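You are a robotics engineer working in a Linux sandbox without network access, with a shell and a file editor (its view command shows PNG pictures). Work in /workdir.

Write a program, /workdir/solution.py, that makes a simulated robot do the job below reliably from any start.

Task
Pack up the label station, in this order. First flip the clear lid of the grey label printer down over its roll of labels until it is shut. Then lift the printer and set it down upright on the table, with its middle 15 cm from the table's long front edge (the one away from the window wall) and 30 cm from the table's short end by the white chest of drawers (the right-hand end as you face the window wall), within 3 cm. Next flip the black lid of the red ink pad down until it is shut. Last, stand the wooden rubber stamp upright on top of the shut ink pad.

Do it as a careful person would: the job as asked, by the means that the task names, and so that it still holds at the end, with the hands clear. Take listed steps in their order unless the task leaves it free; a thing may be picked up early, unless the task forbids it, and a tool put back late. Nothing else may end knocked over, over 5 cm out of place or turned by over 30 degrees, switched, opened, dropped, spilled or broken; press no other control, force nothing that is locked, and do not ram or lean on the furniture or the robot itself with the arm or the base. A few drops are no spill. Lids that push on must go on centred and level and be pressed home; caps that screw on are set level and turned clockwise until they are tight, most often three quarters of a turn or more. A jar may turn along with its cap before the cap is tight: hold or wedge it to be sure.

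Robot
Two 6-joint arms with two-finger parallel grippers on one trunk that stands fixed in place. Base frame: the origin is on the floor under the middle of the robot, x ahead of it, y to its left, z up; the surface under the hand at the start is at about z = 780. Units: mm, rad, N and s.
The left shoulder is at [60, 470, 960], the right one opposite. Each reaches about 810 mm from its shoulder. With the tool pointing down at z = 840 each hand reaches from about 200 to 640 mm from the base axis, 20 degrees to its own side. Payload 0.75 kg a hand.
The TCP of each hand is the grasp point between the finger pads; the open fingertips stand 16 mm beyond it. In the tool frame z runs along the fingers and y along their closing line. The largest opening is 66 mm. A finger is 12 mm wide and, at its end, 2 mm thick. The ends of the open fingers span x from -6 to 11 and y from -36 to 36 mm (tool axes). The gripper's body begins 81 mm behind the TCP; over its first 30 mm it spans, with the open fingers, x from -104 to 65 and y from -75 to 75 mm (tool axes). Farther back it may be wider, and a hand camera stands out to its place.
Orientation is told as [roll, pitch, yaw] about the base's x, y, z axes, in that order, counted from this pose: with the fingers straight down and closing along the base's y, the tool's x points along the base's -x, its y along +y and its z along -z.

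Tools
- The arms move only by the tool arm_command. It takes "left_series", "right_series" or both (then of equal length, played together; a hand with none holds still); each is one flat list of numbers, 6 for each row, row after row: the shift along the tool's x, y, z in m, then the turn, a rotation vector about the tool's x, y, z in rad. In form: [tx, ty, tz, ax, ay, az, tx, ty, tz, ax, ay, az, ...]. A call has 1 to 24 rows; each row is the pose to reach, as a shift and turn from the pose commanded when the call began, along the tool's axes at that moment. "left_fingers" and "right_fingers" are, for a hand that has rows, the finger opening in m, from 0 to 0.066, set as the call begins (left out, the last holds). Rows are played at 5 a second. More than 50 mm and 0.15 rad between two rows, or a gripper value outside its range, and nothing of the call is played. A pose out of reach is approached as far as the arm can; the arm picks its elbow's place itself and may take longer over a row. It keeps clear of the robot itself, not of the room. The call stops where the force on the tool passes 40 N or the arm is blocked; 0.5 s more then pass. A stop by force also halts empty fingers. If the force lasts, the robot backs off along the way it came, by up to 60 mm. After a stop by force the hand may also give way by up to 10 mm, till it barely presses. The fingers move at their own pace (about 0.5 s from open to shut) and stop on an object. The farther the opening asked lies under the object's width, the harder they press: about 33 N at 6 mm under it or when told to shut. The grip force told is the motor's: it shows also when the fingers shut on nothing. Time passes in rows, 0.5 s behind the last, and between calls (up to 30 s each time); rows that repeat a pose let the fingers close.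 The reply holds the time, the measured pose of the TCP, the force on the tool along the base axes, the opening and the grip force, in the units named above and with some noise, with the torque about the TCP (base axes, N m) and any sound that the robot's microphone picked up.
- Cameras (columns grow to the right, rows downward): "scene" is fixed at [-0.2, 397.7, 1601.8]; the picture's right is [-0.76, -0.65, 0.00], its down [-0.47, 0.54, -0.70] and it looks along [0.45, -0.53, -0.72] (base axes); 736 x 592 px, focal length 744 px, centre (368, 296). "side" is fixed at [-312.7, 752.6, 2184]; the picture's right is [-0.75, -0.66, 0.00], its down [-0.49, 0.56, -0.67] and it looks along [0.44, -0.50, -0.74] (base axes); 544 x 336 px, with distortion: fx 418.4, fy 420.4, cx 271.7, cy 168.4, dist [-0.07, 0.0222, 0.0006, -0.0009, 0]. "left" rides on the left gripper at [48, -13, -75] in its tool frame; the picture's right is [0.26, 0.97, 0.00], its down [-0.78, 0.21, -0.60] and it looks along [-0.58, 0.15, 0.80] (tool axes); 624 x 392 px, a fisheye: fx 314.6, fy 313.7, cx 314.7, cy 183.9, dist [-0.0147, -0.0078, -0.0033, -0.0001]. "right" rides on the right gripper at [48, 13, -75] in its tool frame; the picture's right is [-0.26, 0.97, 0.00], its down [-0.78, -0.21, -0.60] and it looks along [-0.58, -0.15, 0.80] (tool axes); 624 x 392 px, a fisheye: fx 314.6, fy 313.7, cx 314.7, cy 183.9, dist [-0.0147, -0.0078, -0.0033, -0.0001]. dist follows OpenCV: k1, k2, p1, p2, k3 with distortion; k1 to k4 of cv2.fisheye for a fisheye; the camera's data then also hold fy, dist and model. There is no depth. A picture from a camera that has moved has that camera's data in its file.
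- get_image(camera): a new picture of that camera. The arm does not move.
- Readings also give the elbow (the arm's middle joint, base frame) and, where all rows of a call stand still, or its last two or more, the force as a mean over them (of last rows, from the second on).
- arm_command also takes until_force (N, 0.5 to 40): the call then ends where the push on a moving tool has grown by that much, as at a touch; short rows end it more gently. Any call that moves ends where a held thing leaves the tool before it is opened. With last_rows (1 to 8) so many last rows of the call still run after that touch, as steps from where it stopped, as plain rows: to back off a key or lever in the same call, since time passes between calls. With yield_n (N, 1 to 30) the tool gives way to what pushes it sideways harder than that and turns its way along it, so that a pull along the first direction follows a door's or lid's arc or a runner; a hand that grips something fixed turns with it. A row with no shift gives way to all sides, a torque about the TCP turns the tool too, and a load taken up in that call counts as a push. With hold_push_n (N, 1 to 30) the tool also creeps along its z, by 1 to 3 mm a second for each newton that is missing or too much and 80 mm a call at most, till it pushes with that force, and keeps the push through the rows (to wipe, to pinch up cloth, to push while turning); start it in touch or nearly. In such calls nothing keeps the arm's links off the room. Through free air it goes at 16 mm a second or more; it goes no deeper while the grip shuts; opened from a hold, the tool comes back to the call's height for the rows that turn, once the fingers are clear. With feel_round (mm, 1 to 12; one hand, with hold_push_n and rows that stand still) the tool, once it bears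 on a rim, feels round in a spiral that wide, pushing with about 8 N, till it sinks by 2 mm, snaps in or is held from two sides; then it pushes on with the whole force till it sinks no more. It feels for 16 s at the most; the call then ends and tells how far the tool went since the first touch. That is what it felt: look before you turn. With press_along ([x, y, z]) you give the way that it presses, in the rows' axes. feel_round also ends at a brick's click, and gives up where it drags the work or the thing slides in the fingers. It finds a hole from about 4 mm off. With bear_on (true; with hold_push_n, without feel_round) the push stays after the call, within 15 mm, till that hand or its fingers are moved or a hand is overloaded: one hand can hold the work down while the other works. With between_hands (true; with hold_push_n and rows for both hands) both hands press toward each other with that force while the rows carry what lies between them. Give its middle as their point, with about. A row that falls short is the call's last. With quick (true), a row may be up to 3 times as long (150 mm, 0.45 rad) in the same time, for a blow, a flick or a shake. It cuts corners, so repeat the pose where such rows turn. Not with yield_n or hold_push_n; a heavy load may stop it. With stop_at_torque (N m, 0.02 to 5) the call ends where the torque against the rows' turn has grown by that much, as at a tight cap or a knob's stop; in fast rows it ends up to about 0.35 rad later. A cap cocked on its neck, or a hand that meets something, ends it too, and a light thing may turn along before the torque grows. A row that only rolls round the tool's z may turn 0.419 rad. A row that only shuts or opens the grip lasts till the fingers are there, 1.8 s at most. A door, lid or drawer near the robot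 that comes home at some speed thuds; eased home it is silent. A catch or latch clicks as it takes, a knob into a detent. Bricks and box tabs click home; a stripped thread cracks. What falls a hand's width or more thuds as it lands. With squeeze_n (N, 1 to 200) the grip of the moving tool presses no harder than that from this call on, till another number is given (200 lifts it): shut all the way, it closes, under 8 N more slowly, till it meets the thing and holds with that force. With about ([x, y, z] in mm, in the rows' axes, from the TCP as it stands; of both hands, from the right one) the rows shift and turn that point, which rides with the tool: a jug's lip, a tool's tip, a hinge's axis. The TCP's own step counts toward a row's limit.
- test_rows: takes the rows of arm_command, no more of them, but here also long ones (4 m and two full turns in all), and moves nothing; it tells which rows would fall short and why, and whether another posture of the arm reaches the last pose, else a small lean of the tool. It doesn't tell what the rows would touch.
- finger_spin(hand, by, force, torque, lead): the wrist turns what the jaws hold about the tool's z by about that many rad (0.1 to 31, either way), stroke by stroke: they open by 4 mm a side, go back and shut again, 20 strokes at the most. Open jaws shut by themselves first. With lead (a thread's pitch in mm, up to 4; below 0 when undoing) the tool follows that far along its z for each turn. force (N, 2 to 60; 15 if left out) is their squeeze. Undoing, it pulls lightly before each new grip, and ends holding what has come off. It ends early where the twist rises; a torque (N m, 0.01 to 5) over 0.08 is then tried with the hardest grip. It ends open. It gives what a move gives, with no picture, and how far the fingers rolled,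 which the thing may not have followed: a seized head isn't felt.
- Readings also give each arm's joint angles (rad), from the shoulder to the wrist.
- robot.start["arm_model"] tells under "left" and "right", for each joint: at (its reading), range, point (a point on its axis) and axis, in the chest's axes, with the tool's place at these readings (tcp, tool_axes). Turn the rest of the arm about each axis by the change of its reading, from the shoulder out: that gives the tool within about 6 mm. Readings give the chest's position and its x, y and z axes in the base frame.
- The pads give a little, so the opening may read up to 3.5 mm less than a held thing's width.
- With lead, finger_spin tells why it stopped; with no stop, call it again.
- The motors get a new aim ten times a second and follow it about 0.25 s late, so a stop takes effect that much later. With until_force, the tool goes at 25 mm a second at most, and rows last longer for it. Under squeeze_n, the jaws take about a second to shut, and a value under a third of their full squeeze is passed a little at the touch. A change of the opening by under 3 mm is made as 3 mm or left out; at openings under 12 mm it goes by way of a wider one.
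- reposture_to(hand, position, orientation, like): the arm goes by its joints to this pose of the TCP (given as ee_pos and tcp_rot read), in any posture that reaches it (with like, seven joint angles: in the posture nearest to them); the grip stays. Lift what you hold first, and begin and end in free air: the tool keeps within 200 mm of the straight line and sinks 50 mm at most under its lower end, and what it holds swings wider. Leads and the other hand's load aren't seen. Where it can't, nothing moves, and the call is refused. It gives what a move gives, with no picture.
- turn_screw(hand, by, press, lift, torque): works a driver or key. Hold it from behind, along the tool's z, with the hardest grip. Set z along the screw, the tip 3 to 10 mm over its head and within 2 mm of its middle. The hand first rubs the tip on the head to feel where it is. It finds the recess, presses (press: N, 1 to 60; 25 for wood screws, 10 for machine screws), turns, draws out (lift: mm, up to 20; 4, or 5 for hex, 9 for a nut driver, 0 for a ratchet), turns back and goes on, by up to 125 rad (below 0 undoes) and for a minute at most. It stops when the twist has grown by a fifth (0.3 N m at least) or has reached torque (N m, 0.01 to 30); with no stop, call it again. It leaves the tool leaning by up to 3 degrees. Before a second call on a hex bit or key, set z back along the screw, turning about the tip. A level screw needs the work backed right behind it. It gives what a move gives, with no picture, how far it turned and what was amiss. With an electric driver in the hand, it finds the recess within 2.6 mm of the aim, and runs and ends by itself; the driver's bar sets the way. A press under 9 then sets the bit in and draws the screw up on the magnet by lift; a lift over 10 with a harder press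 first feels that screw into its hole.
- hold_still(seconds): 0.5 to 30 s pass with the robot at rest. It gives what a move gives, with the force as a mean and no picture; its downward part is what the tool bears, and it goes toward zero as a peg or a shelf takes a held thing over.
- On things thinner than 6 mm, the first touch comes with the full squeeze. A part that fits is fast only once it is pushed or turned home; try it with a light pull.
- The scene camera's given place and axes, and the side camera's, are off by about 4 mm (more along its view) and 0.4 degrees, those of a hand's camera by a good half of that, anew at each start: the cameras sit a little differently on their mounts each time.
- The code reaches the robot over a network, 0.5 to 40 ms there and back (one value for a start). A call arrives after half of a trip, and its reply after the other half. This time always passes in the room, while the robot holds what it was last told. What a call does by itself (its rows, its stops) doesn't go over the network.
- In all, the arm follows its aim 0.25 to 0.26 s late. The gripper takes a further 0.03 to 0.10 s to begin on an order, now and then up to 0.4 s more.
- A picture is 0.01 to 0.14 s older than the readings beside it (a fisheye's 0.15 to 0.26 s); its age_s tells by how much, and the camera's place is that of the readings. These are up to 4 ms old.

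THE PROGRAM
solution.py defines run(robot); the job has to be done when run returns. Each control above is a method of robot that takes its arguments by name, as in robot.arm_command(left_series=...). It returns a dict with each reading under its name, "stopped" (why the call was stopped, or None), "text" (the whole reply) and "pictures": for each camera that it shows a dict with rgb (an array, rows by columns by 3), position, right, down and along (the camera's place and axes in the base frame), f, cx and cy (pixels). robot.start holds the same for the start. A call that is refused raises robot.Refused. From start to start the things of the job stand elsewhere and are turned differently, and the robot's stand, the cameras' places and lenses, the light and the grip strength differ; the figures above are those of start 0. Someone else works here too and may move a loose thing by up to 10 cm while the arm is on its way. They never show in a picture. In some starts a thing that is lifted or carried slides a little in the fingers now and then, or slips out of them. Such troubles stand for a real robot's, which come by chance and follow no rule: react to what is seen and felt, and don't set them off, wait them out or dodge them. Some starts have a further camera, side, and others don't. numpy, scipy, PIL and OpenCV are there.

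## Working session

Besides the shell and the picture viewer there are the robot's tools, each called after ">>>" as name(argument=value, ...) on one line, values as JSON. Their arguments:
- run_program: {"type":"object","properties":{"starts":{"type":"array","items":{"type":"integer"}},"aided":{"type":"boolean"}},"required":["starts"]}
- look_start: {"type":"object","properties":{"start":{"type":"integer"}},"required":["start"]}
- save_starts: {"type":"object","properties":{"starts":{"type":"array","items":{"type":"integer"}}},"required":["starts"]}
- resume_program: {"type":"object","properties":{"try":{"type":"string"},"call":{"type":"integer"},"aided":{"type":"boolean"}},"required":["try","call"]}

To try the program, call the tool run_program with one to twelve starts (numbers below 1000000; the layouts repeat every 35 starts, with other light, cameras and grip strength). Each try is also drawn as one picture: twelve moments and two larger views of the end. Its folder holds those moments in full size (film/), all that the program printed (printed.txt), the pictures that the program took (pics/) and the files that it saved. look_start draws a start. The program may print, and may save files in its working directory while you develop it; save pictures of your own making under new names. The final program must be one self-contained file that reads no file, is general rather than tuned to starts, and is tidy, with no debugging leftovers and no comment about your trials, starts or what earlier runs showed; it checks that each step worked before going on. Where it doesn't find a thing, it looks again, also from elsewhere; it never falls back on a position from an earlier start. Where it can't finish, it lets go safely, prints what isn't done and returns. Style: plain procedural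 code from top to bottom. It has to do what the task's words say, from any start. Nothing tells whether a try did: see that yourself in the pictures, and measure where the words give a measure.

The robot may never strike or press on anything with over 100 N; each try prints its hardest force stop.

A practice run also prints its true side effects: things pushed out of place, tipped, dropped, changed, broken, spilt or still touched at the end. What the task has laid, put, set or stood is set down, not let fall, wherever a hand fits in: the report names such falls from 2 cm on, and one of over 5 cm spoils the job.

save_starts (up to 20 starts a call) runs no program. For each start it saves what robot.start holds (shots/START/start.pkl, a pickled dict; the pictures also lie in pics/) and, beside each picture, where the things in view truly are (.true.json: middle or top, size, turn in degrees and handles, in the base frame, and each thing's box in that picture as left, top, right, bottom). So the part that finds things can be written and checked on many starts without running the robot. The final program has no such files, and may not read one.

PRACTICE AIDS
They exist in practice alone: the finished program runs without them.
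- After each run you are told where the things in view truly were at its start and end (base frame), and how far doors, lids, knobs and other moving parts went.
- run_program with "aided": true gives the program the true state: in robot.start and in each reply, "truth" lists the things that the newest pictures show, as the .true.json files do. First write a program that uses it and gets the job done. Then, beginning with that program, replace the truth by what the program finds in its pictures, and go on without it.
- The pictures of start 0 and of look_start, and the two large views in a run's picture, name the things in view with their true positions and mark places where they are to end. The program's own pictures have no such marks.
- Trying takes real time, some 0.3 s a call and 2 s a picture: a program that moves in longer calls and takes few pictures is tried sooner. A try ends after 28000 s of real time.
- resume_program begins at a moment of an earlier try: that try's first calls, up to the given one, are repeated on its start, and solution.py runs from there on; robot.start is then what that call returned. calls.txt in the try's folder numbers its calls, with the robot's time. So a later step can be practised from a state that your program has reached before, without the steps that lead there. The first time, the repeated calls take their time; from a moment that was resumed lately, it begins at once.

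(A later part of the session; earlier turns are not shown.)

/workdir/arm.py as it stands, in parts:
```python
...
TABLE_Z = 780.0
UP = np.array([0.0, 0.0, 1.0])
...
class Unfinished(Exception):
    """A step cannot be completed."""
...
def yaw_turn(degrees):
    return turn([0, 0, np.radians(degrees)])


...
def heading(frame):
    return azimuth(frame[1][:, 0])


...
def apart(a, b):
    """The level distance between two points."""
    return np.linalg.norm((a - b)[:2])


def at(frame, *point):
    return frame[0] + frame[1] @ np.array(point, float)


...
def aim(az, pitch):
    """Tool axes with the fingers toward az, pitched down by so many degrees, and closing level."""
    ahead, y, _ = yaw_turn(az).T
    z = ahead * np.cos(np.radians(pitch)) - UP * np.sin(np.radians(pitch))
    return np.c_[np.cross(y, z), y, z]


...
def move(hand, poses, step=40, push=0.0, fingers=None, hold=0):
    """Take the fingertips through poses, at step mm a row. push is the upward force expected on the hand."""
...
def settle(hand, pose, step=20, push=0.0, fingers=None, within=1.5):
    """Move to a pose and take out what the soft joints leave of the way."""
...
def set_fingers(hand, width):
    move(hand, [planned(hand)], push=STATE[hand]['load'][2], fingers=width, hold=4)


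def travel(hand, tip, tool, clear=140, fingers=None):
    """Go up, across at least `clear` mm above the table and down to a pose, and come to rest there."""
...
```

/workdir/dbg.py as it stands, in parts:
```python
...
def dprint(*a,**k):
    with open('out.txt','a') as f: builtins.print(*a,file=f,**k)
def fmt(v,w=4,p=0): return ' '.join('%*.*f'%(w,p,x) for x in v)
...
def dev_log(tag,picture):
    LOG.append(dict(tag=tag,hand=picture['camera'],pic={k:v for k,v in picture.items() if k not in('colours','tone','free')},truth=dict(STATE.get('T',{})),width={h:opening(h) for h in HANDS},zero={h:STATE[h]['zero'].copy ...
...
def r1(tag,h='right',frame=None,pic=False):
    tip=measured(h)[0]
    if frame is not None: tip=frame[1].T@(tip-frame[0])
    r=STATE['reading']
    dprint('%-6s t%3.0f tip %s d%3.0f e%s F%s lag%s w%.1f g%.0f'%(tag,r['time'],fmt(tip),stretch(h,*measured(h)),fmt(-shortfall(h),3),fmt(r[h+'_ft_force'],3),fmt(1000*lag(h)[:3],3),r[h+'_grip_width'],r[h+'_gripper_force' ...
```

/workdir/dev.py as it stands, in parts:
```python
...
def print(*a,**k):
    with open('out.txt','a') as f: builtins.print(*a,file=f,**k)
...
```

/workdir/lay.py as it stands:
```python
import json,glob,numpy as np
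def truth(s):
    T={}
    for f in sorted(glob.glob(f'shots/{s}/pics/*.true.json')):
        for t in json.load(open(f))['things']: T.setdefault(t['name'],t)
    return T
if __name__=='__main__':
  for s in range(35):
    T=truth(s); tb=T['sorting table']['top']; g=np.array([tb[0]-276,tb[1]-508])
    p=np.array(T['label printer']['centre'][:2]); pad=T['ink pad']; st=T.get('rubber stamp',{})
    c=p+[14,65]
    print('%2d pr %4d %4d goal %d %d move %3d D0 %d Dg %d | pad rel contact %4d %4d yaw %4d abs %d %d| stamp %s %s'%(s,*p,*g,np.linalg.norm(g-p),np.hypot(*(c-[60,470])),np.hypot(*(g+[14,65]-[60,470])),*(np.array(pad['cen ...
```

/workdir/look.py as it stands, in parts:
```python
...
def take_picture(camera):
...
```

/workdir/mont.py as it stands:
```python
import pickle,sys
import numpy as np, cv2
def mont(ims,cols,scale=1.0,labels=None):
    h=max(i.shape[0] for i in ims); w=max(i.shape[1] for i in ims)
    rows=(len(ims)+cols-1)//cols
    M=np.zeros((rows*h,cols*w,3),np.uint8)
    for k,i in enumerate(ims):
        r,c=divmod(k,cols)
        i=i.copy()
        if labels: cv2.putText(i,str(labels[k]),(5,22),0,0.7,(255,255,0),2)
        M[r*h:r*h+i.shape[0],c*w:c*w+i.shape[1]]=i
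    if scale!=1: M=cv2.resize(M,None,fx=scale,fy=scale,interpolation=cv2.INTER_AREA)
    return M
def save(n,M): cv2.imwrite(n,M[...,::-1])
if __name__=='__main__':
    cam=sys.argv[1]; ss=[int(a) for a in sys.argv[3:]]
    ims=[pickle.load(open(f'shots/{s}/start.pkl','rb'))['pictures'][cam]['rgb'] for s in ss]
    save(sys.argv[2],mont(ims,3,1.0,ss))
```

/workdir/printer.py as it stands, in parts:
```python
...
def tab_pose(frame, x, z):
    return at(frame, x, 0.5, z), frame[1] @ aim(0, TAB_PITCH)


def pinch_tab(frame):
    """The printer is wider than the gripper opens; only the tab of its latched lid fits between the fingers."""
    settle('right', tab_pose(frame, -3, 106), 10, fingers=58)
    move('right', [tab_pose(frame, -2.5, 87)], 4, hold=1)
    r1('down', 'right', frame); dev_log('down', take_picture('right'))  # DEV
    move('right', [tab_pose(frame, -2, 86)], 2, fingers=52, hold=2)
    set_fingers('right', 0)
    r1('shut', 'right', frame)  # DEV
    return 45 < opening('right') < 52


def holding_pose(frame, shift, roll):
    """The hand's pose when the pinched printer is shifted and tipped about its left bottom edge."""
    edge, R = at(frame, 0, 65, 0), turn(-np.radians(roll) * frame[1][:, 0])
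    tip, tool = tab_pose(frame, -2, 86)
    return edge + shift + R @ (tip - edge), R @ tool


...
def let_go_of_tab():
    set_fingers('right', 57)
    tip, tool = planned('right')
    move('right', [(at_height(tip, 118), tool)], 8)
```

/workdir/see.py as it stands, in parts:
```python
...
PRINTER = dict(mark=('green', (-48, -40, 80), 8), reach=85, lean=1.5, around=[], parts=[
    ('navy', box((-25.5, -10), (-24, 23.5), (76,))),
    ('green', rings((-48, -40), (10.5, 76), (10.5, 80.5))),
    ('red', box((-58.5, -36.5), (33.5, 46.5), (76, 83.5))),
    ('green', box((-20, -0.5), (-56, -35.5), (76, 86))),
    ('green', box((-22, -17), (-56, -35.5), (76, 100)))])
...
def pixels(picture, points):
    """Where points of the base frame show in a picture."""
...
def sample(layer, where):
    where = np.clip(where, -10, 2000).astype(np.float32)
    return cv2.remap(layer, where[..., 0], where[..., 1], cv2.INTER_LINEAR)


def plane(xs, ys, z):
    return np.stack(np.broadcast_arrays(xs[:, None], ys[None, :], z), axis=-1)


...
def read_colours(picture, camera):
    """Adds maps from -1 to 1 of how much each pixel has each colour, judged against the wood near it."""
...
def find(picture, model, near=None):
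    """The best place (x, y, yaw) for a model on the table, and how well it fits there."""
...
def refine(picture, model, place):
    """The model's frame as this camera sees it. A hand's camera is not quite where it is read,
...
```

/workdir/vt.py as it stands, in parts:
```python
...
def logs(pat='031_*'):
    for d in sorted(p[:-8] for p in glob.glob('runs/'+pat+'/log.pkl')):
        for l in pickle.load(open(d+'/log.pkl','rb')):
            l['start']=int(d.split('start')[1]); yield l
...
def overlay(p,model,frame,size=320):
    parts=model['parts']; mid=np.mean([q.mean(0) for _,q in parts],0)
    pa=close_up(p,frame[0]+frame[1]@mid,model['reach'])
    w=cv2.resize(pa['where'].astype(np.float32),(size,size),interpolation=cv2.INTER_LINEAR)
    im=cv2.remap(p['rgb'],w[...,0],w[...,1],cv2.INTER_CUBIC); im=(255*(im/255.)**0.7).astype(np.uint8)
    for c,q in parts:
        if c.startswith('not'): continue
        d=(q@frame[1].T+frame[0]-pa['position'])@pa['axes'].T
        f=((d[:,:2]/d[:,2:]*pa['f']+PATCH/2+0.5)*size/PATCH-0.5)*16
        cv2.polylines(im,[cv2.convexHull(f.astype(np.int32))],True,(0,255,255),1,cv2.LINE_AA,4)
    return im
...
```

View /workdir/v/a.png

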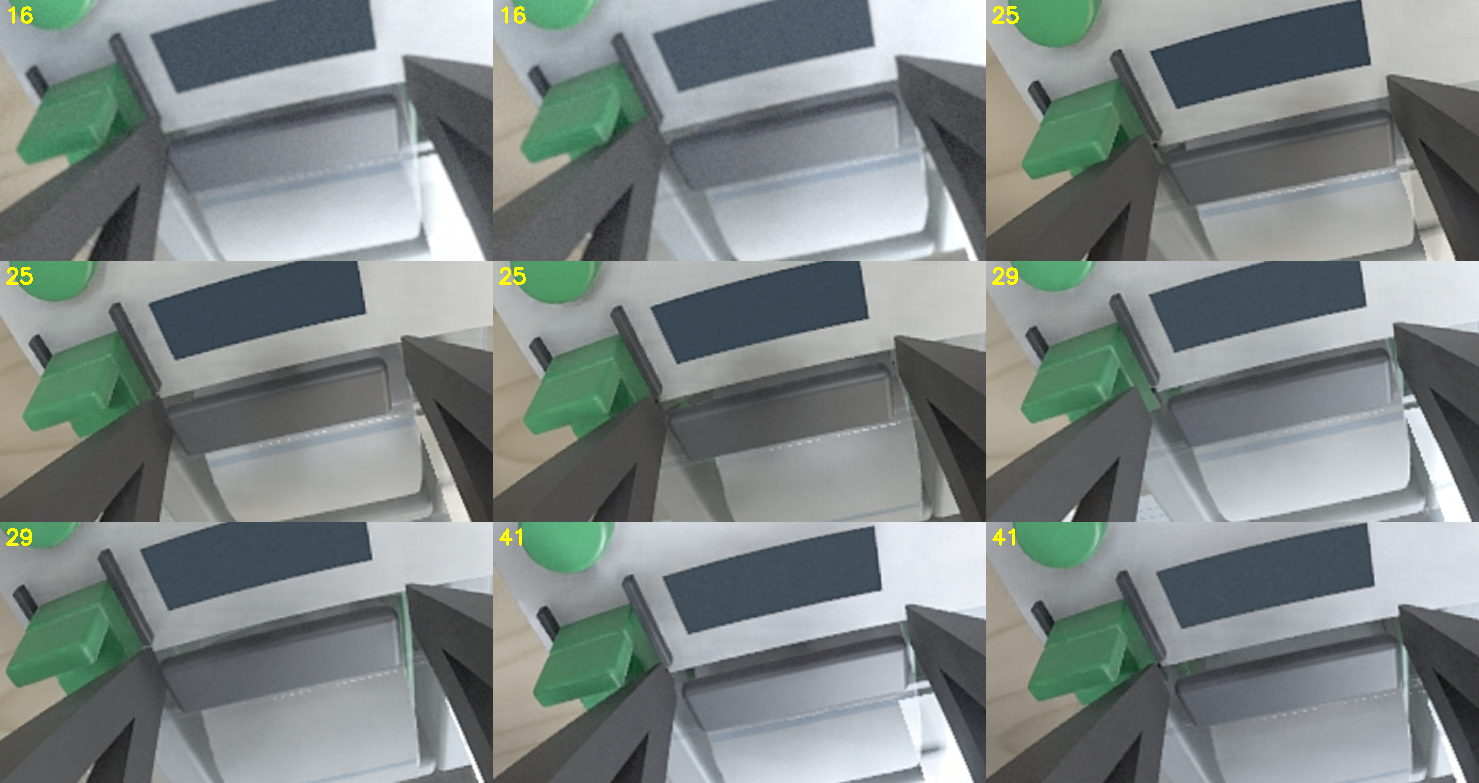

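```bash
cd /workdir && cat > /tmp/f.py <<'P'
exec(open('vt.py').read())
ims=[];lab=[]
L=[l for l in logs('038_*') if l['start'] in (25,41)]
for k,l in enumerate(L):
    if l['tag']!='down' or len(ims)>=6: continue
    if l['start']==25 and len(ims)>=4: continue
    for m in (L[k-1],l):
        p=read_colours(m['pic'],'right'); place,fit=find(p,PRINTER); fr,fit=refine(p,PRINTER,place)
        g=plane(np.arange(-30,20,0.125),np.arange(-62,-2,0.125),97.0)
        w=pixels(p,fr[0]+g@fr[1].T).astype(np.float32)
        i=cv2.remap(p['rgb'],w[...,0],w[...,1],cv2.INTER_CUBIC); i=(255*(i/255.)**0.6).astype(np.uint8)
        for x in range(-30,20,10): cv2.line(i,(0,(x+30)*8),(480,(x+30)*8),(255,0,0),1); cv2.putText(i,str(x),(440,(x+30)*8+14),0,0.5,(255,0,0),1)
        for y in range(-60,0,10): cv2.line(i,((y+62)*8,0),((y+62)*8,400),(255,0,0),1); cv2.putText(i,str(y),((y+62)*8,395),0,0.5,(255,0,0),1)
        ims.append(i); lab.append(fmt(fr[1].T@(p['position']-fr[0])))
ims=ims[::2]+ims[1::2]; lab=lab[::2]+lab[1::2]
save('v/a.png',mont(ims,3,1.0,lab))
P
python3 /tmp/f.py && echo made
```

```text
made
```

View /workdir/v/a.png

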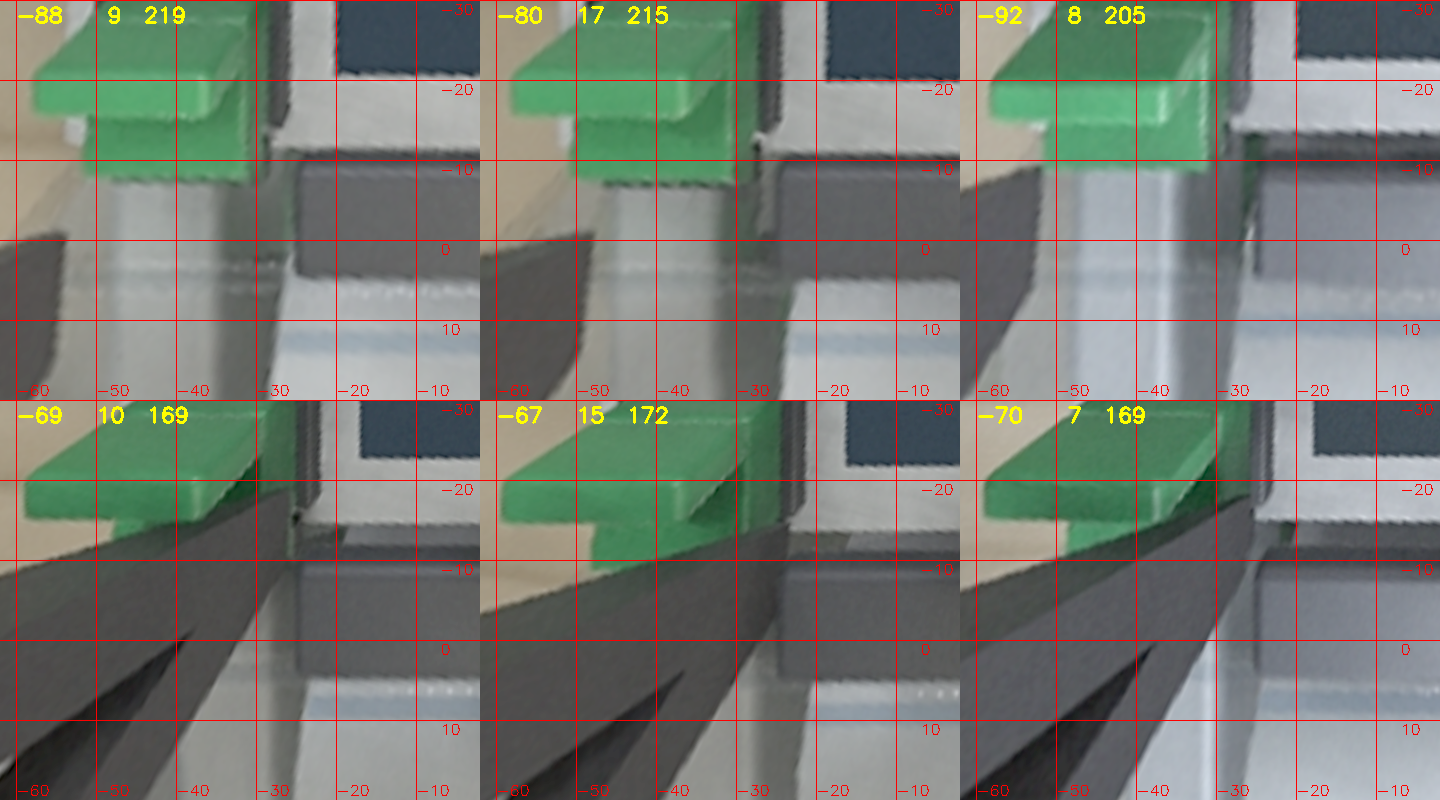

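```bash
cd /workdir && python3 - <<'P'
s=open('printer.py').read()
a=s.index("    settle('right', tab_pose(frame, -3, 106)"); b=s.index("    set_fingers('right', 0)")
s=s[:a]+"""    settle('right', tab_pose(frame, -2, 106), 10, fingers=58)
    move('right', [tab_pose(frame, -2, 91)], 4, hold=1)
    r1('down', 'right', frame)  # DEV
    set_fingers('right', 52)
    move('right', [tab_pose(frame, -1.5, 85)], 2, hold=1)
"""+s[b:]
s=s.replace("return at(frame, x, 0.5, z)","return at(frame, x, 1, z)")
s=s.replace("set_fingers('right', 57)","set_fingers('right', 53.5)")
s=s.replace("tip, tool = tab_pose(frame, -2, 86)","tip, tool = tab_pose(frame, -1.5, 85)")
open('printer.py','w').write(s)
P
cat > /tmp/f.py <<'P'
exec(open('vt.py').read())
ims=[];lab=[]
for l in logs('038_*'):
    if 'corner' not in l['tag']: continue
    p=l['pic']; g=plane(np.arange(130,690,2.),np.arange(-780,-130,2.),780.)
    w=pixels(p,g).astype(np.float32)
    i=cv2.remap(p['rgb'],w[...,0],w[...,1],cv2.INTER_LINEAR); i=(255*(i/255.)**0.7).astype(np.uint8)
    tb=l['truth']['sorting table']['top']; cv2.drawMarker(i,(int((tb[1]-808+780)/2),int((tb[0]-426-130)/2)),(255,0,0))
    ims.append(i); lab.append(l['start'])
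save('v/a.png',mont(ims,4,1.0,lab))
P
python3 /tmp/f.py && echo made
```

```text
made
```

View /workdir/v/a.png

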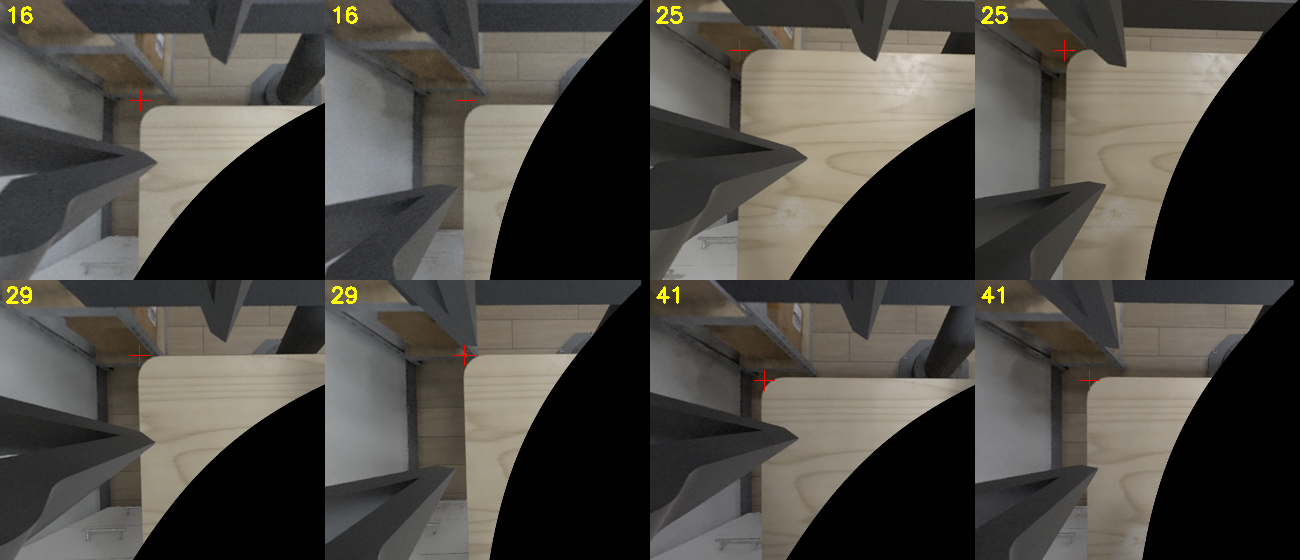

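```bash
cd /workdir && cat > table.py <<'P'


# ---------------------------------------------------------------- the table's corner

def edge_strength(picture, spots, inward):
    """How sharply the colour changes from wood to something else at each spot, and where that can be told."""
    where = [pixels(picture, spots + side * 4 * inward) for side in (1, -1)]
    inside, outside = (cv2.blur(sample(picture['tone'], w), (3, 3)) for w in where)
    seen = cv2.erode(np.minimum(*(sample(picture['free'], w) for w in where)), np.ones((5, 5))) > 0.99
    step = np.linalg.norm((inside - outside) * [4, 2, 1], axis=-1)
    wood = cv2.blur(sample(picture['colours']['wood'], pixels(picture, spots + 12 * inward)), (5, 5))
    return np.minimum(step / 0.3, 1) * (0.75 + 0.25 * wood), seen


def fit_corner(pictures):
    """The frame of the table's front right corner. Only edges at the table's height show in the same
    place from two viewpoints."""
    best = (0, None)
    for yaw in np.arange(-6, 6.1, 0.75):
        axes = yaw_turn(yaw)
        spots = [350, -500, TABLE_Z] + plane(np.arange(-220, 340, 2.), np.arange(-230, 370, 2.), 0) @ axes.T
        sides = []
        for inward, run in ((axes[:, 0], [[0] * 150 + [1] * 111]), (axes[:, 1], [[0]] * 150 + [[1]] * 111)):
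            strengths, seen = zip(*(edge_strength(picture, spots, inward) for picture in pictures))
            seen = np.all(seen, axis=0).astype(np.float32)
            total, count = (cv2.filter2D(m, -1, np.float32(run), borderType=cv2.BORDER_CONSTANT)
                            for m in (np.min(strengths, axis=0) * seen, seen))
            sides.append(total / np.maximum(count, 30))
        fit = cv2.blur(np.sqrt(np.abs(sides[0] * sides[1])), (3, 3))
        corner = np.unravel_index(fit.argmax(), fit.shape)
        best = max(best, (fit[corner], (spots[corner], axes)), key=lambda b: b[0])
    return best
P
cat > ev3.py <<'P'
import sys
exec(open('vt.py').read()); exec(open('table.py').read())
L=[l for l in logs(sys.argv[1]) if 'corner' in l['tag']]
for a,b in zip(L,L[1:]):
    if a['start']!=b['start'] or b['tag']=='corner': continue
    ps=[read_colours(l['pic'],'right') for l in (a,b)]
    if None in ps: print(a['start'],'no colours'); continue
    tb=a['truth'].get('sorting table',{}).get('top') or tr0(a['start']%35)['sorting table']['top']; g=np.array([tb[0]-276,tb[1]-508,780]); o=''
    for q in (ps,ps[:1],ps[1:]):
        t=time.time(); fit,fr=fit_corner(q); t=time.time()-t
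        o+=' | %.2f %s yaw %4.1f'%(fit,fmt((at(fr,150,300,0)-g)[:2]),heading(fr))
    print(a['start'],o,'%.1fs'%t)
P
python3 ev3.py '03[3-8]_*'
```

```text
1  | 0.79    7   -9 yaw  0.8 | 1.00    4   -8 yaw  1.5 | 1.00    8  -12 yaw  0.0 1.2s
16  | 1.00    4   -2 yaw  1.5 | 1.00   16   -4 yaw -1.5 | 1.00   14   -4 yaw -0.8 1.3s
29  | 1.00  -10   -0 yaw  2.2 | 1.00   -8    0 yaw  2.2 | 1.00  -10   -0 yaw  2.2 1.3s
1  | 0.77   13  -11 yaw -0.8 | 1.00    7  -11 yaw  0.8 | 1.00    9  -13 yaw  0.8 1.2s
16  | 1.00   12    0 yaw  0.0 | 1.00   12    0 yaw  0.0 | 1.00   12    0 yaw -0.8 1.2s
29  | 1.00   -4    5 yaw  1.5 | 1.00   -4    5 yaw  1.5 | 1.00    0    4 yaw  0.8 1.2s
41  | 0.82    2   -8 yaw -1.5 | 1.00   -7   -5 yaw  0.8 | 1.00   -5   -7 yaw  0.8 1.2s
45  | 1.00    6    3 yaw -1.5 | 1.00    0    3 yaw  0.0 | 1.00    6    5 yaw -1.5 1.2s
16  | 1.00   14   -2 yaw -0.8 | 1.00   18   -4 yaw -1.5 | 1.00   14   -2 yaw -0.8 1.2s
25  | 0.96    8   -3 yaw -3.0 | 0.98    6   -4 yaw -2.2 | 0.98    5   -2 yaw -1.5 1.2s
16  | 1.00   12   -2 yaw  0.0 | 1.00   10   -2 yaw  0.0 | 1.00   12   -2 yaw -0.8 1.3s
25  | 0.93    4   -3 yaw -3.0 | 0.98    2   -6 yaw -2.2 | 0.97    1   -1 yaw -0.8 1.1s
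16  | 1.00   12   -2 yaw -0.8 | 1.00   12   -2 yaw -0.8 | 1.00   10   -4 yaw  0.0 1.3s
25  | 0.96    8   -1 yaw -3.0 | 0.98    5   -2 yaw -1.5 | 0.97    8    2 yaw -2.2 1.3s
29  | 0.97    0   -1 yaw  0.0 | 1.00   -2   -2 yaw  0.8 | 1.00   -4    0 yaw  0.8 1.2s
41  | 0.69    4  -11 yaw -3.7 | 1.00   -6   -5 yaw  0.0 | 1.00   -0   -8 yaw -2.2 1.1s
```

```bash
cd /workdir && cat > table.py <<'P'


# ---------------------------------------------------------------- the table's corner

def fit_corner(picture):
    """The frame of the table's front right corner, and how well it fits: two square edges with wood between them."""
    best = (0, None)
    ahead = np.r_[np.zeros(150), np.ones(111)].astype(np.float32)
    for yaw in np.arange(-6, 6.1, 0.5):
        spots = [350, -500, TABLE_Z] + plane(np.arange(-220, 340, 2.), np.arange(-230, 370, 2.), 0) @ yaw_turn(yaw).T
        where = pixels(picture, spots)
        tone = cv2.blur(sample(picture['tone'], where), (3, 3)) * [4, 2, 1]
        seen = cv2.erode(np.floor(sample(picture['free'], where)), np.ones((9, 9)))

        def mean_ahead(layer, kx, ky):
            total, count = (cv2.sepFilter2D(m.astype(np.float32), -1, kx, ky, borderType=cv2.BORDER_CONSTANT)
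                            for m in (layer * seen, seen))
            return np.maximum(total, 0) / np.maximum(count, 30)
        steps = [np.linalg.norm(np.roll(tone, 2, axis) - np.roll(tone, -2, axis), axis=-1) for axis in (0, 1)]
        front, end = (step / np.maximum(cv2.dilate(step, np.ones((7, 7))), 0.3) for step in steps)
        wood = mean_ahead(sample(picture['colours']['wood'], where) + 1, ahead, ahead) / 2
        fit = np.sqrt(mean_ahead(front, ahead, np.ones(1)) * mean_ahead(end, np.ones(1), ahead)) * wood
        corner = np.unravel_index(fit.argmax(), fit.shape)
        best = max(best, (fit[corner], (spots[corner], yaw_turn(yaw))), key=lambda b: b[0])
        FITS.append((fit, spots))  # DEV
    return best
FITS = []  # DEV
P
cat > ev3.py <<'P'
import sys
exec(open('vt.py').read()); exec(open('table.py').read())
L=[l for l in logs(sys.argv[1]) if 'corner' in l['tag']]
last=None
for a in L:
    p=read_colours(a['pic'],'right')
    if a['tag']=='corner': print('\n',a['start'],end='')
    if p is None: print(' no colours',end=''); continue
    tb=a['truth'].get('sorting table',{}).get('top') or tr0(a['start']%35)['sorting table']['top']; g=np.array([tb[0]-276,tb[1]-508,780])
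    FITS.clear(); t=time.time(); fit,fr=fit_corner(p); t=time.time()-t
    f2=max(f[np.linalg.norm(s-fr[0],axis=-1)>30].max() for f,s in FITS)
    print(' | %.2f (%.2f) %s yaw %4.1f'%(fit,f2,fmt((at(fr,150,300,0)-g)[:2]),heading(fr)),end='')
print(t)
P
python3 ev3.py '03[3-8]_*'
```

```text
 1Traceback (most recent call last):
  File "/workdir/ev3.py", line 10, in <module>
    FITS.clear(); t=time.time(); fit,fr=fit_corner(p); t=time.time()-t
                                        ~~~~~~~~~~^^^
  File "<string>", line 22, in fit_corner
  File "<string>", line 16, in mean_ahead
  File "<string>", line 16, in <genexpr>
cv2.error: OpenCV(4.12.0) /io/opencv/modules/imgproc/src/filter.dispatch.cpp:1581: error: (-215:Assertion failed) kernelX.type() == kernelY.type() && (kernelX.cols == 1 || kernelX.rows == 1) && (kernelY.cols == 1 || kernelY.rows == 1) in function 'sepFilter2D'
```

```bash
cd /workdir && sed -i 's/np.ones(111)\].astype(np.float32)/np.ones(111)]/' table.py && python3 ev3.py '03[3-8]_*'
```

```text
 1 | 0.95 (0.79)    8   -8 yaw  0.0 | 0.92 (0.88)    8  -10 yaw  0.0
 16 | 0.95 (0.87)    9   -3 yaw  0.5 | 0.94 (0.86)    8   -4 yaw  0.0
 29 | 0.94 (0.72)   -6   -1 yaw  1.5 | 0.94 (0.89)   -8    1 yaw  1.5
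 1 | 0.95 (0.79)   10  -10 yaw  0.0 | 0.93 (0.87)   12  -13 yaw -0.5
 16 | 0.94 (0.84)   12    0 yaw  0.0 | 0.95 (0.86)   13   -1 yaw -0.5
 29 | 0.95 (0.73)   -2    3 yaw  1.5 | 0.94 (0.86)   -4    3 yaw  1.5
 41 | 0.96 (0.91)   -6   -8 yaw  0.5 | 0.95 (0.89)   -4   -8 yaw  0.5
 45 | 0.94 (0.76)    3    2 yaw -1.0 | 0.93 (0.90)    3    4 yaw -0.5
 16 | 0.94 (0.83)   15   -3 yaw -0.5 | 0.95 (0.86)   13   -3 yaw -0.5
 25 | 0.91 (0.84)    5   -2 yaw -2.0 | 0.92 (0.91)    5   -2 yaw -1.5
 16 | 0.93 (0.85)   13   -3 yaw -0.5 | 0.95 (0.85)   10   -2 yaw  0.0
 25 | 0.90 (0.85)   -1   -2 yaw -1.5 | 0.91 (0.90)   -0   -1 yaw -0.5
 16 | 0.93 (0.84)   13   -2 yaw -1.0 | 0.96 (0.85)   11   -3 yaw -0.5
 25 | 0.89 (0.82)    5    0 yaw -1.5 | 0.91 (0.89)    4    1 yaw -0.5
 29 | 0.93 (0.84)   -4   -1 yaw  1.5 | 0.95 (0.92)   -5    0 yaw  1.0
 41 | 0.86 (0.65)   -6   -7 yaw  0.0 | 0.94 (0.89)   -4   -7 yaw -1.01.3006508350372314
```

```bash
cd /workdir && python3 - <<'P'
s=open('table.py').read()
s=s.replace("tone = cv2.blur(sample(picture['tone'], where), (3, 3)) * [4, 2, 1]","tone = sample(picture['tone'], where) * [4, 2, 1]")
s=s.replace("steps = [np.linalg.norm(np.roll(tone, 2, axis) - np.roll(tone, -2, axis), axis=-1) for axis in (0, 1)]",
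"steps = [np.linalg.norm(cv2.blur(np.roll(tone, 2, axis) - np.roll(tone, -2, axis), size), axis=-1)\n                 for axis, size in ((0, (13, 1)), (1, (1, 13)))]")
open('table.py','w').write(s)
s=open('ev3.py').read()
s=s.replace("f2=max(f[np.linalg.norm(s-fr[0],axis=-1)>30].max() for f,s in FITS)","f2,s2=max(((lambda m:(m.max(),s.reshape(-1,3)[m.argmax()]))(f*(np.linalg.norm(s-fr[0],axis=-1)>30)) for f,s in FITS),key=lambda t:t[0])")
s=s.replace("(%.2f) %s yaw %4.1f'%(fit,f2,","(%.2f %s) %s yaw %4.1f'%(fit,f2,fmt((s2-fr[0])[:2]),")
open('ev3.py','w').write(s)
P
python3 ev3.py '03[48]_*'
```

```text
 1 | 0.96 (0.82   -5  -52)   10   -9 yaw  0.5 | 0.95 (0.89    0  -56)   10  -11 yaw  0.5
 16 | 0.95 (0.90  -66 -116)    9    2 yaw  1.0 | 0.97 (0.91  -46 -118)   15   -0 yaw -1.0
 29 | 0.96 (0.77  -98 -111)   -3    4 yaw  2.0 | 0.96 (0.88  -93 -132)   -4    3 yaw  1.5
 41 | 0.97 (0.94  -58  -89)   -2   -8 yaw -0.5 | 0.98 (0.94    1  -64)   -2   -8 yaw  0.5
 45 | 0.96 (0.79 -107 -133)    5    2 yaw -1.0 | 0.95 (0.92  -99 -136)    6    5 yaw -1.5
 16 | 0.95 (0.88    2  -56)   13   -2 yaw -1.0 | 0.97 (0.89  -24 -104)   11   -3 yaw -0.5
 25 | 0.93 (0.85  -48    2)    7   -0 yaw -2.0 | 0.95 (0.92  -49  -49)    5    0 yaw -1.0
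 29 | 0.95 (0.87   -7  -60)   -1   -2 yaw  1.0 | 0.97 (0.95    3  -96)   -6    1 yaw  1.5
 41 | 0.89 (0.69   48   -2)   -4   -6 yaw -0.5 | 0.96 (0.92  -21  -72)   -4   -6 yaw -0.51.3733127117156982
```

```bash
cd /workdir && cat > table.py <<'P'


# ---------------------------------------------------------------- the table's corner

def outline_strength(tone, seen):
    """For each spot of a view from above: how clearly an edge runs from it along the row, with none farther in."""
    step = np.linalg.norm(cv2.blur(np.roll(tone, 2, 0) - np.roll(tone, -2, 0), (13, 1)), axis=-1)
    step = step / np.maximum(cv2.dilate(step, np.ones((7, 1))), 0.3)
    total, count = (cv2.boxFilter(m, -1, (120, 1), anchor=(0, 0), normalize=False, borderType=cv2.BORDER_CONSTANT)
                    for m in (step * seen, seen))
    edge = total / np.maximum(count, 30)
    farther_in = np.roll(cv2.dilate(edge, np.ones((60, 1)), anchor=(0, 0)), -8, 0)
    return np.maximum(edge - 0.5 * farther_in, 0)


def fit_corner(picture):
    """The frame of the table's front right corner, and how well it fits."""
    best = (None, 0)
    for yaw in np.arange(-6, 6.1, 0.5):
        spots = [350, -500, TABLE_Z] + plane(np.arange(-220, 340, 2.), np.arange(-230, 370, 2.), 0) @ yaw_turn(yaw).T
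        where = pixels(picture, spots)
        tone = sample(picture['tone'], where) * [4, 2, 1]
        seen = cv2.erode(np.floor(sample(picture['free'], where)), np.ones((9, 9)))
        fit = np.sqrt(outline_strength(tone, seen) * outline_strength(tone.swapaxes(0, 1), seen.T).T)
        corner = np.unravel_index(fit.argmax(), fit.shape)
        best = max(best, ((spots[corner], yaw_turn(yaw)), fit[corner]), key=lambda b: b[1])
        FITS.append((fit, spots))  # DEV
    return best
FITS = []  # DEV
P
sed -i 's/fit,fr=fit_corner/fr,fit=fit_corner/' ev3.py; python3 ev3.py '03[48]_*'
```

```text
 1 | 0.77 (0.75 -173    1)  190  -13 yaw -1.5 | 0.75 (0.67 -134 -193)   14  -12 yaw -1.0
 16 | 0.67 (0.66 -235 -206)   14    2 yaw  0.0 | 0.71 (0.67 -185 -254)   15    1 yaw -0.5
 29 | 0.74 (0.67 -168 -219)    0    5 yaw  1.5 | 0.77 (0.77  153  -19) -122    6 yaw -5.0
 41 | 0.82 (0.67 -177 -184)   -8   -8 yaw  1.5 | 0.72 (0.69 -173 -192)    0   -7 yaw  0.0
 45 | 0.75 (0.67 -149   21)    2    3 yaw  0.0 | 0.78 (0.78  145  -19) -116   10 yaw -6.0
 16 | 0.73 (0.72  183  250) -207 -236 yaw  6.0 | 0.73 (0.67 -181 -248)   11   -3 yaw -0.5
 25 | 0.71 (0.69  -86 -145)    9   -0 yaw -2.5 | 0.76 (0.68  -63 -119)    9    1 yaw -2.5
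 29 | 0.75 (0.74 -175 -203)   -1    0 yaw  1.0 | 0.81 (0.77 -150   16)   -3   -0 yaw  0.5
 41 | 0.69 (0.67   48  -48) -190 -170 yaw -6.0 | 0.73 (0.67 -164 -196)   -2   -6 yaw -1.50.3909273147583008
```

```bash
cd /workdir && cat > table.py <<'P'


# ---------------------------------------------------------------- the table's corner

def first_edge(picture, start, out):
    """The distance from a spot on the table to the first straight edge across a direction, and its clearness."""
    grid = plane(np.arange(0, 340, 1.0), np.arange(-110, 130, 2.0), 0)
    where = pixels(picture, start + grid @ np.array([out, np.abs(np.cross(out, UP)).max() * np.cross(out, UP) * np.sign(np.cross(out, UP).sum()), UP]))
    tone = sample(picture['tone'], where) * [4, 2, 1]
    seen = cv2.erode(np.floor(sample(picture['free'], where)), np.ones((17, 13)))[3:-3]
    step = np.linalg.norm(cv2.blur(tone[6:] - tone[:-6], (13, 3)), axis=-1)
    step = step / np.maximum(cv2.dilate(step, np.ones((13, 1))), 0.3)
    profile = (step * seen).sum(axis=1) / np.maximum(seen.sum(axis=1), 40)
    first = np.argmax(profile > 0.6)
    peak = first + np.argmax(profile[first:first + 12])
    PROFILES.append(profile)  # DEV
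    return peak + 3, profile[peak]


def fit_corner(picture, start):
    """The frame of the table's front right corner, found outward from a spot on the table, and how well it fits."""
    trials = []
    for yaw in np.arange(-6, 6.1, 0.5):
        axes = yaw_turn(yaw)
        (front, a), (end, b) = (first_edge(picture, start, -axes[:, k]) for k in (0, 1))
        trials.append((at((start, axes), -front, -end, 0), axes, a * b, front + end))
    nearest = min(t[3] for t in trials if t[2] > 0.36 or 1)
    corner, axes, fit, _ = max((t for t in trials if t[3] < nearest + 25), key=lambda t: t[2])
    return (corner, axes), fit
PROFILES = []  # DEV
P
cat > ev3.py <<'P'
import sys
exec(open('vt.py').read()); exec(open('table.py').read())
L=[l for l in logs(sys.argv[1]) if 'corner' in l['tag']]
for a in L:
    p=read_colours(a['pic'],'right')
    if a['tag']=='corner': print('\n%3d'%a['start'],end='')
    if p is None: print(' no colours',end=''); continue
    tb=a['truth'].get('sorting table',{}).get('top') or tr0(a['start']%35)['sorting table']['top']; g=np.array([tb[0]-276,tb[1]-508,780])
    S=np.array([450,-390,780.]); t=time.time(); fr,fit=fit_corner(p,S); t=time.time()-t
    o=''
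    for k in(0,1):
        d,s=first_edge(p,S,-fr[1][:,k]); o+=' %.2f/%.2f'%(s,PROFILES[-1][:max(1,d-15)].max())
    print(' | %.2f %s yaw %4.1f'%(fit,fmt((at(fr,150,300,0)-g)[:2]),heading(fr)),o,end='')
print(t)
P
python3 ev3.py '03[3-8]_*'
```

```text
  1 | 0.05  147    0 yaw  4.0  0.07/0.02 0.75/0.09 | 0.18  176  -28 yaw -4.5  0.27/0.27 0.69/0.09
 16 | 0.04   92   13 yaw  5.5  0.06/0.04 0.68/0.24 | 0.76    9   -4 yaw  0.0  0.84/0.41 0.91/0.16
 29 | 0.14  153   12 yaw  4.0  0.15/0.15 0.92/0.08 | 0.00  188   92 yaw -6.0  0.19/0.12 0.02/0.02
  1 | 0.00  127  163 yaw  5.5  0.05/0.03 0.03/0.01 | 0.15  173  -31 yaw -5.0  0.22/0.20 0.66/0.09
 16 | 0.03   95   16 yaw  5.5  0.05/0.04 0.66/0.28 | 0.71   14   -0 yaw -0.5  0.79/0.43 0.90/0.16
 29 | 0.06  149   19 yaw  5.0  0.08/0.08 0.79/0.09 | 0.00  189   82 yaw -5.5  0.19/0.13 0.02/0.01
 41 | 0.00   86  164 yaw  6.0  0.01/0.01 0.03/0.03 | 0.04  102  -52 yaw  6.0  0.05/0.03 0.73/0.46
 45 | 0.14  158    9 yaw  2.5  0.16/0.16 0.85/0.10 | 0.37  161  -96 yaw  4.0  0.43/0.43 0.86/0.41
 16 | 0.01  135   83 yaw -5.5  0.16/0.07 0.07/0.06 | 0.16  120  -15 yaw -4.5  0.25/0.09 0.64/0.17
 25 | 0.01  175  210 yaw  6.0  0.27/0.07 0.04/0.04 | 0.16  203    4 yaw  2.0  0.21/0.10 0.77/0.16
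 16 | 0.01  130   84 yaw -5.0  0.15/0.08 0.07/0.05 | 0.15  119  -13 yaw -4.0  0.23/0.11 0.62/0.15
 25 | 0.01  178  209 yaw  5.5  0.22/0.08 0.04/0.04 | 0.12  202    7 yaw  2.5  0.16/0.06 0.77/0.16
 16 | 0.01  133   84 yaw -5.5  0.15/0.12 0.08/0.06 | 0.78   11   -3 yaw -0.5  0.87/0.43 0.89/0.16
 25 | 0.01  241  181 yaw -6.0  0.16/0.12 0.04/0.03 | 0.17  202    9 yaw  2.5  0.23/0.12 0.76/0.16
 29 | 0.01  181   87 yaw -5.0  0.20/0.12 0.06/0.05 | 0.01  189   92 yaw -6.0  0.21/0.16 0.05/0.05
 41 | 0.00  136  138 yaw -6.0  0.06/0.04 0.04/0.03 | 0.04  103    4 yaw  3.5  0.06/0.03 0.74/0.100.26593947410583496
```

```bash
cd /workdir && cat > table.py <<'P'


# ---------------------------------------------------------------- the table's corner

def first_edge(picture, start, out, along):
    """The distance from a spot on the table to the first straight edge in a direction, and its clearness."""
    grid = plane(np.arange(0, 340, 1.0), np.arange(-110, 130, 2.0), 0)
    where = pixels(picture, start + grid @ np.array([out, along, UP]))
    tone = sample(picture['tone'], where) * [4, 2, 1]
    seen = cv2.erode(np.floor(sample(picture['free'], where)), np.ones((17, 13)))[3:-3]
    step = np.linalg.norm(cv2.blur(tone[6:] - tone[:-6], (13, 3)), axis=-1)
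    step = step / np.maximum(cv2.dilate(step, np.ones((13, 1))), 0.3)
    profile = (step * seen).sum(axis=1) / np.maximum(seen.sum(axis=1), 30)
    first = np.argmax(profile > 0.65)
    peak = first + np.argmax(profile[first:first + 12])
    PROFILES.append(profile)  # DEV
    return peak + 2.5, profile[peak]


def fit_corner(picture, start):
    """The frame of the table's front right corner, found outward from a spot on the table, and how well it fits."""
    trials = []
    for axes in map(yaw_turn, np.arange(-6, 6.1, 0.5)):
        x, y, _ = axes.T
        (front, a), (end, b) = first_edge(picture, start, -x, y), first_edge(picture, start, -y, x)
        trials.append(((start - front * x - end * y, axes), a * b))
    return max(trials, key=lambda t: t[1])
PROFILES = []  # DEV
P
sed -i 's/first_edge(p,S,-fr\[1\]\[:,k\])/first_edge(p,S,-fr[1][:,k],fr[1][:,1-k])/; s/:max(1,d-15)/:max(1,int(d)-15)/' ev3.py; python3 ev3.py '03[3-8]_*'
```

```text
  1 | 0.99    7   -8 yaw  0.5  0.99/0.44 1.00/0.07 | 1.00   10  -10 yaw  0.0  1.00/0.44 1.00/0.10
 16 | 0.68   12   -2 yaw  0.0  0.86/0.40 0.80/0.23 | 0.78    4  -97 yaw  2.5  0.83/0.37 0.93/0.59
 29 | 0.92   -4    0 yaw  1.0  0.92/0.44 1.00/0.08 | 0.87   -7    2 yaw  1.5  0.87/0.45 1.00/0.06
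  1 | 1.00   10  -10 yaw  0.0  1.00/0.42 1.00/0.07 | 1.00   12  -12 yaw  0.0  1.00/0.44 1.00/0.10
 16 | 0.65   14    2 yaw  0.0  0.84/0.41 0.77/0.25 | 0.80    7  -94 yaw  2.0  0.82/0.40 0.97/0.62
 29 | 0.90   -2    3 yaw  1.5  0.90/0.47 1.00/0.09 | 0.88   -3    4 yaw  1.5  0.88/0.46 1.00/0.07
 41 | 1.00   -5   -7 yaw  0.5  1.00/0.53 1.00/0.10 | 0.89   -3   -6 yaw  0.5  1.00/0.51 0.89/0.10
 45 | 0.92    5    2 yaw -1.0  0.92/0.43 1.00/0.11 | 0.88    3    5 yaw -0.5  0.88/0.44 1.00/0.08
 16 | 0.79 -141  -70 yaw  3.5  0.83/0.54 0.95/0.58 | 0.85   10  -81 yaw  1.5  0.90/0.41 0.94/0.63
 25 | 0.04   13  205 yaw -2.0  0.99/0.34 0.04/0.03 | 0.99    7   -1 yaw -2.0  1.00/0.40 0.99/0.13
 16 | 0.78 -146  -73 yaw  4.5  0.80/0.56 0.98/0.56 | 0.85    6  -81 yaw  2.0  0.90/0.39 0.94/0.61
 25 | 0.46   -2   -4 yaw -6.0  0.67/0.57 0.69/0.21 | 0.98    2   -0 yaw -1.0  0.98/0.45 1.00/0.13
 16 | 0.76 -147  -73 yaw  4.0  0.80/0.54 0.95/0.59 | 0.78   11   -3 yaw -0.5  0.87/0.43 0.89/0.16
 25 | 0.49 -106   10 yaw -6.0  0.73/0.59 0.66/0.22 | 0.98    6    2 yaw -1.0  0.98/0.46 1.00/0.15
 29 | 0.90   -3   -0 yaw  1.5  0.90/0.44 1.00/0.11 | 0.96   -5    1 yaw  1.0  0.99/0.45 0.97/0.10
 41 | 0.90   -3   -6 yaw -0.5  0.99/0.45 0.90/0.14 | 0.93   -4   -6 yaw -0.5  1.00/0.45 0.93/0.100.21392202377319336
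```

```bash
cd /workdir && cat > table.py <<'P'


# ---------------------------------------------------------------- the table's corner

def edge_profile(picture, start, out, along):
    """For each mm from a spot on the table in a direction: how clearly a straight edge runs across there."""
    grid = plane(np.arange(-5, 345, 1.0), np.arange(-110, 130, 2.0), 0)
    where = pixels(picture, start + grid @ np.array([out, along, UP]))
    tone = cv2.blur(sample(picture['tone'], where) * [4, 2, 1], (13, 9))
    seen = cv2.erode(np.floor(sample(picture['free'], where)), np.ones((21, 13)))[5:-5]
    step = np.linalg.norm(tone[10:] - tone[:-10], axis=-1)
    RAW.append((step * seen).sum(axis=1) / np.maximum(seen.sum(axis=1), 1))  # DEV
    step = step / np.maximum(cv2.dilate(step, np.ones((21, 1))), 0.3)
    return (step * seen).sum(axis=1) / np.maximum(seen.sum(axis=1), 30)


def fit_corner(picture, start):
    """The frame of the table's front right corner, from the first edges outward of a spot on the table."""
    turns = [yaw_turn(yaw) for yaw in np.arange(-6, 6.1, 0.5)]
    edges = []
    for k in (0, 1):
        profiles = np.array([edge_profile(picture, start, -R[:, k], R[:, 1 - k]) for R in turns])
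        clear = profiles.max(axis=0) > 0.7
        if not clear.any():
            return None
        profiles[:, clear.argmax() + 18:] = 0
        edges.append(profiles)
    best = np.argmax(edges[0].max(axis=1) * edges[1].max(axis=1))
    DEVI[:] = best, edges[0][best].argmax(), edges[1][best].argmax()  # DEV
    return start - turns[best] @ [edges[0][best].argmax(), edges[1][best].argmax(), 0], turns[best]


def find_printer_goal():
    """Where the printer's frame belongs, once two looks at the table's corner agree on it."""
    goals = []
    for x, y, az in ((430, -350, -100), (405, -385, -104), (455, -330, -108), (385, -345, -96), (440, -410, -100)):
        travel('right', np.array([x, y, TABLE_Z + 240]), aim(az, 88), clear=200, fingers=66)
        picture = take_picture('right')
        dev_log('corner' + '2' * bool(goals), picture)  # DEV
        corner = picture and fit_corner(picture, np.array([x + 10, y - 30, TABLE_Z]))
        if corner:
            goal = at(corner, FROM_FRONT_EDGE - PRINTER_MIDDLE, FROM_RIGHT_END, 0)
            dprint('  goal', fmt(goal), '%.1f' % heading(corner))  # DEV
            for earlier in goals:
                if apart(earlier, goal) < 12:
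                    return (earlier + goal) / 2
            goals.append(goal)
    raise Unfinished('the edges of the table are not found')
RAW = []; DEVI = []  # DEV
FROM_FRONT_EDGE, FROM_RIGHT_END, PRINTER_MIDDLE = 150.0, 300.0, 7.0
P
cat > ev3.py <<'P'
import sys
exec(open('vt.py').read()); exec(open('table.py').read())
L=[l for l in logs(sys.argv[1]) if 'corner' in l['tag']]
for a in L:
    p=read_colours(a['pic'],'right')
    if a['tag']=='corner': print('\n%3d'%a['start'],end='')
    if p is None: print(' no colours',end=''); continue
    tb=a['truth'].get('sorting table',{}).get('top') or tr0(a['start']%35)['sorting table']['top']; g=np.array([tb[0]-276,tb[1]-508,780])
    RAW.clear(); S=np.array([440,-385,780.]); t=time.time(); fr=fit_corner(p,S); t=time.time()-t
    if fr is None: print(' | none',end=''); continue
    o=''
    for k in(0,1):
        r=RAW[25*k+DEVI[0]]; d=DEVI[1+k]; o+=' %.2f/%.2f'%(r[d],r[:max(1,d-15)].max())
    print(' | %s yaw %4.1f'%(fmt((at(fr,150,300,0)-g)[:2]),heading(fr)),o,end='')
print(t)
P
python3 ev3.py '03[3-8]_*'
```

```text
  1 |    7   -9 yaw  0.5  1.12/0.10 0.76/0.03 |    9  -11 yaw  0.0  0.53/0.13 0.65/0.04
 16 |    6   -2 yaw  1.5  0.84/0.09 0.61/0.10 |    7   -4 yaw  0.5  0.79/0.09 0.56/0.07
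 29 |   -4   -0 yaw  1.0  1.07/0.10 0.90/0.03 |   -7    1 yaw  1.5  0.60/0.10 0.83/0.03
  1 |   10  -10 yaw  0.0  1.14/0.10 0.75/0.03 |   11  -12 yaw  0.0  0.52/0.12 0.63/0.04
 16 |    1    4 yaw  3.5  0.76/0.09 0.58/0.11 |   14   -0 yaw -0.5  0.75/0.11 0.57/0.07
 29 |   -2    3 yaw  1.5  1.06/0.11 0.95/0.03 |   -3    3 yaw  1.5  0.57/0.10 0.86/0.03
 41 |   -5   -8 yaw  0.5  1.15/0.11 0.76/0.04 |   -5   -6 yaw  1.0  1.10/0.10 0.50/0.08
 45 |    4    1 yaw -1.0  1.04/0.10 0.93/0.04 |    3    4 yaw -0.5  0.47/0.09 0.82/0.03
 16 |   17   -3 yaw -1.0  0.90/0.09 0.55/0.09 |   12   -3 yaw  0.0  0.76/0.09 0.64/0.07
 25 |    7   -2 yaw -3.0  0.35/0.09 1.24/0.08 |    5   -2 yaw -1.5  0.41/0.12 0.47/0.06
 16 |   14   -2 yaw -0.5  0.90/0.09 0.56/0.08 |   10   -2 yaw  0.0  0.76/0.09 0.65/0.07
 25 |    2   -2 yaw -2.5  0.35/0.09 1.22/0.08 |    1   -1 yaw -1.0  0.40/0.12 0.46/0.05
 16 |   13   -2 yaw -1.0  0.88/0.09 0.57/0.07 |   11   -2 yaw -0.5  0.74/0.10 0.65/0.06
 25 |    7   -1 yaw -2.5  0.36/0.09 1.29/0.08 |    5    1 yaw -1.0  0.41/0.12 0.46/0.06
 29 |   -4   -1 yaw  1.5  0.57/0.09 1.00/0.04 |   -5   -0 yaw  1.0  0.54/0.09 0.95/0.04
 41 |   -4   -5 yaw -0.5  1.07/0.10 0.74/0.15 |   -5   -6 yaw -0.5  1.04/0.09 0.62/0.100.2642545700073242
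```

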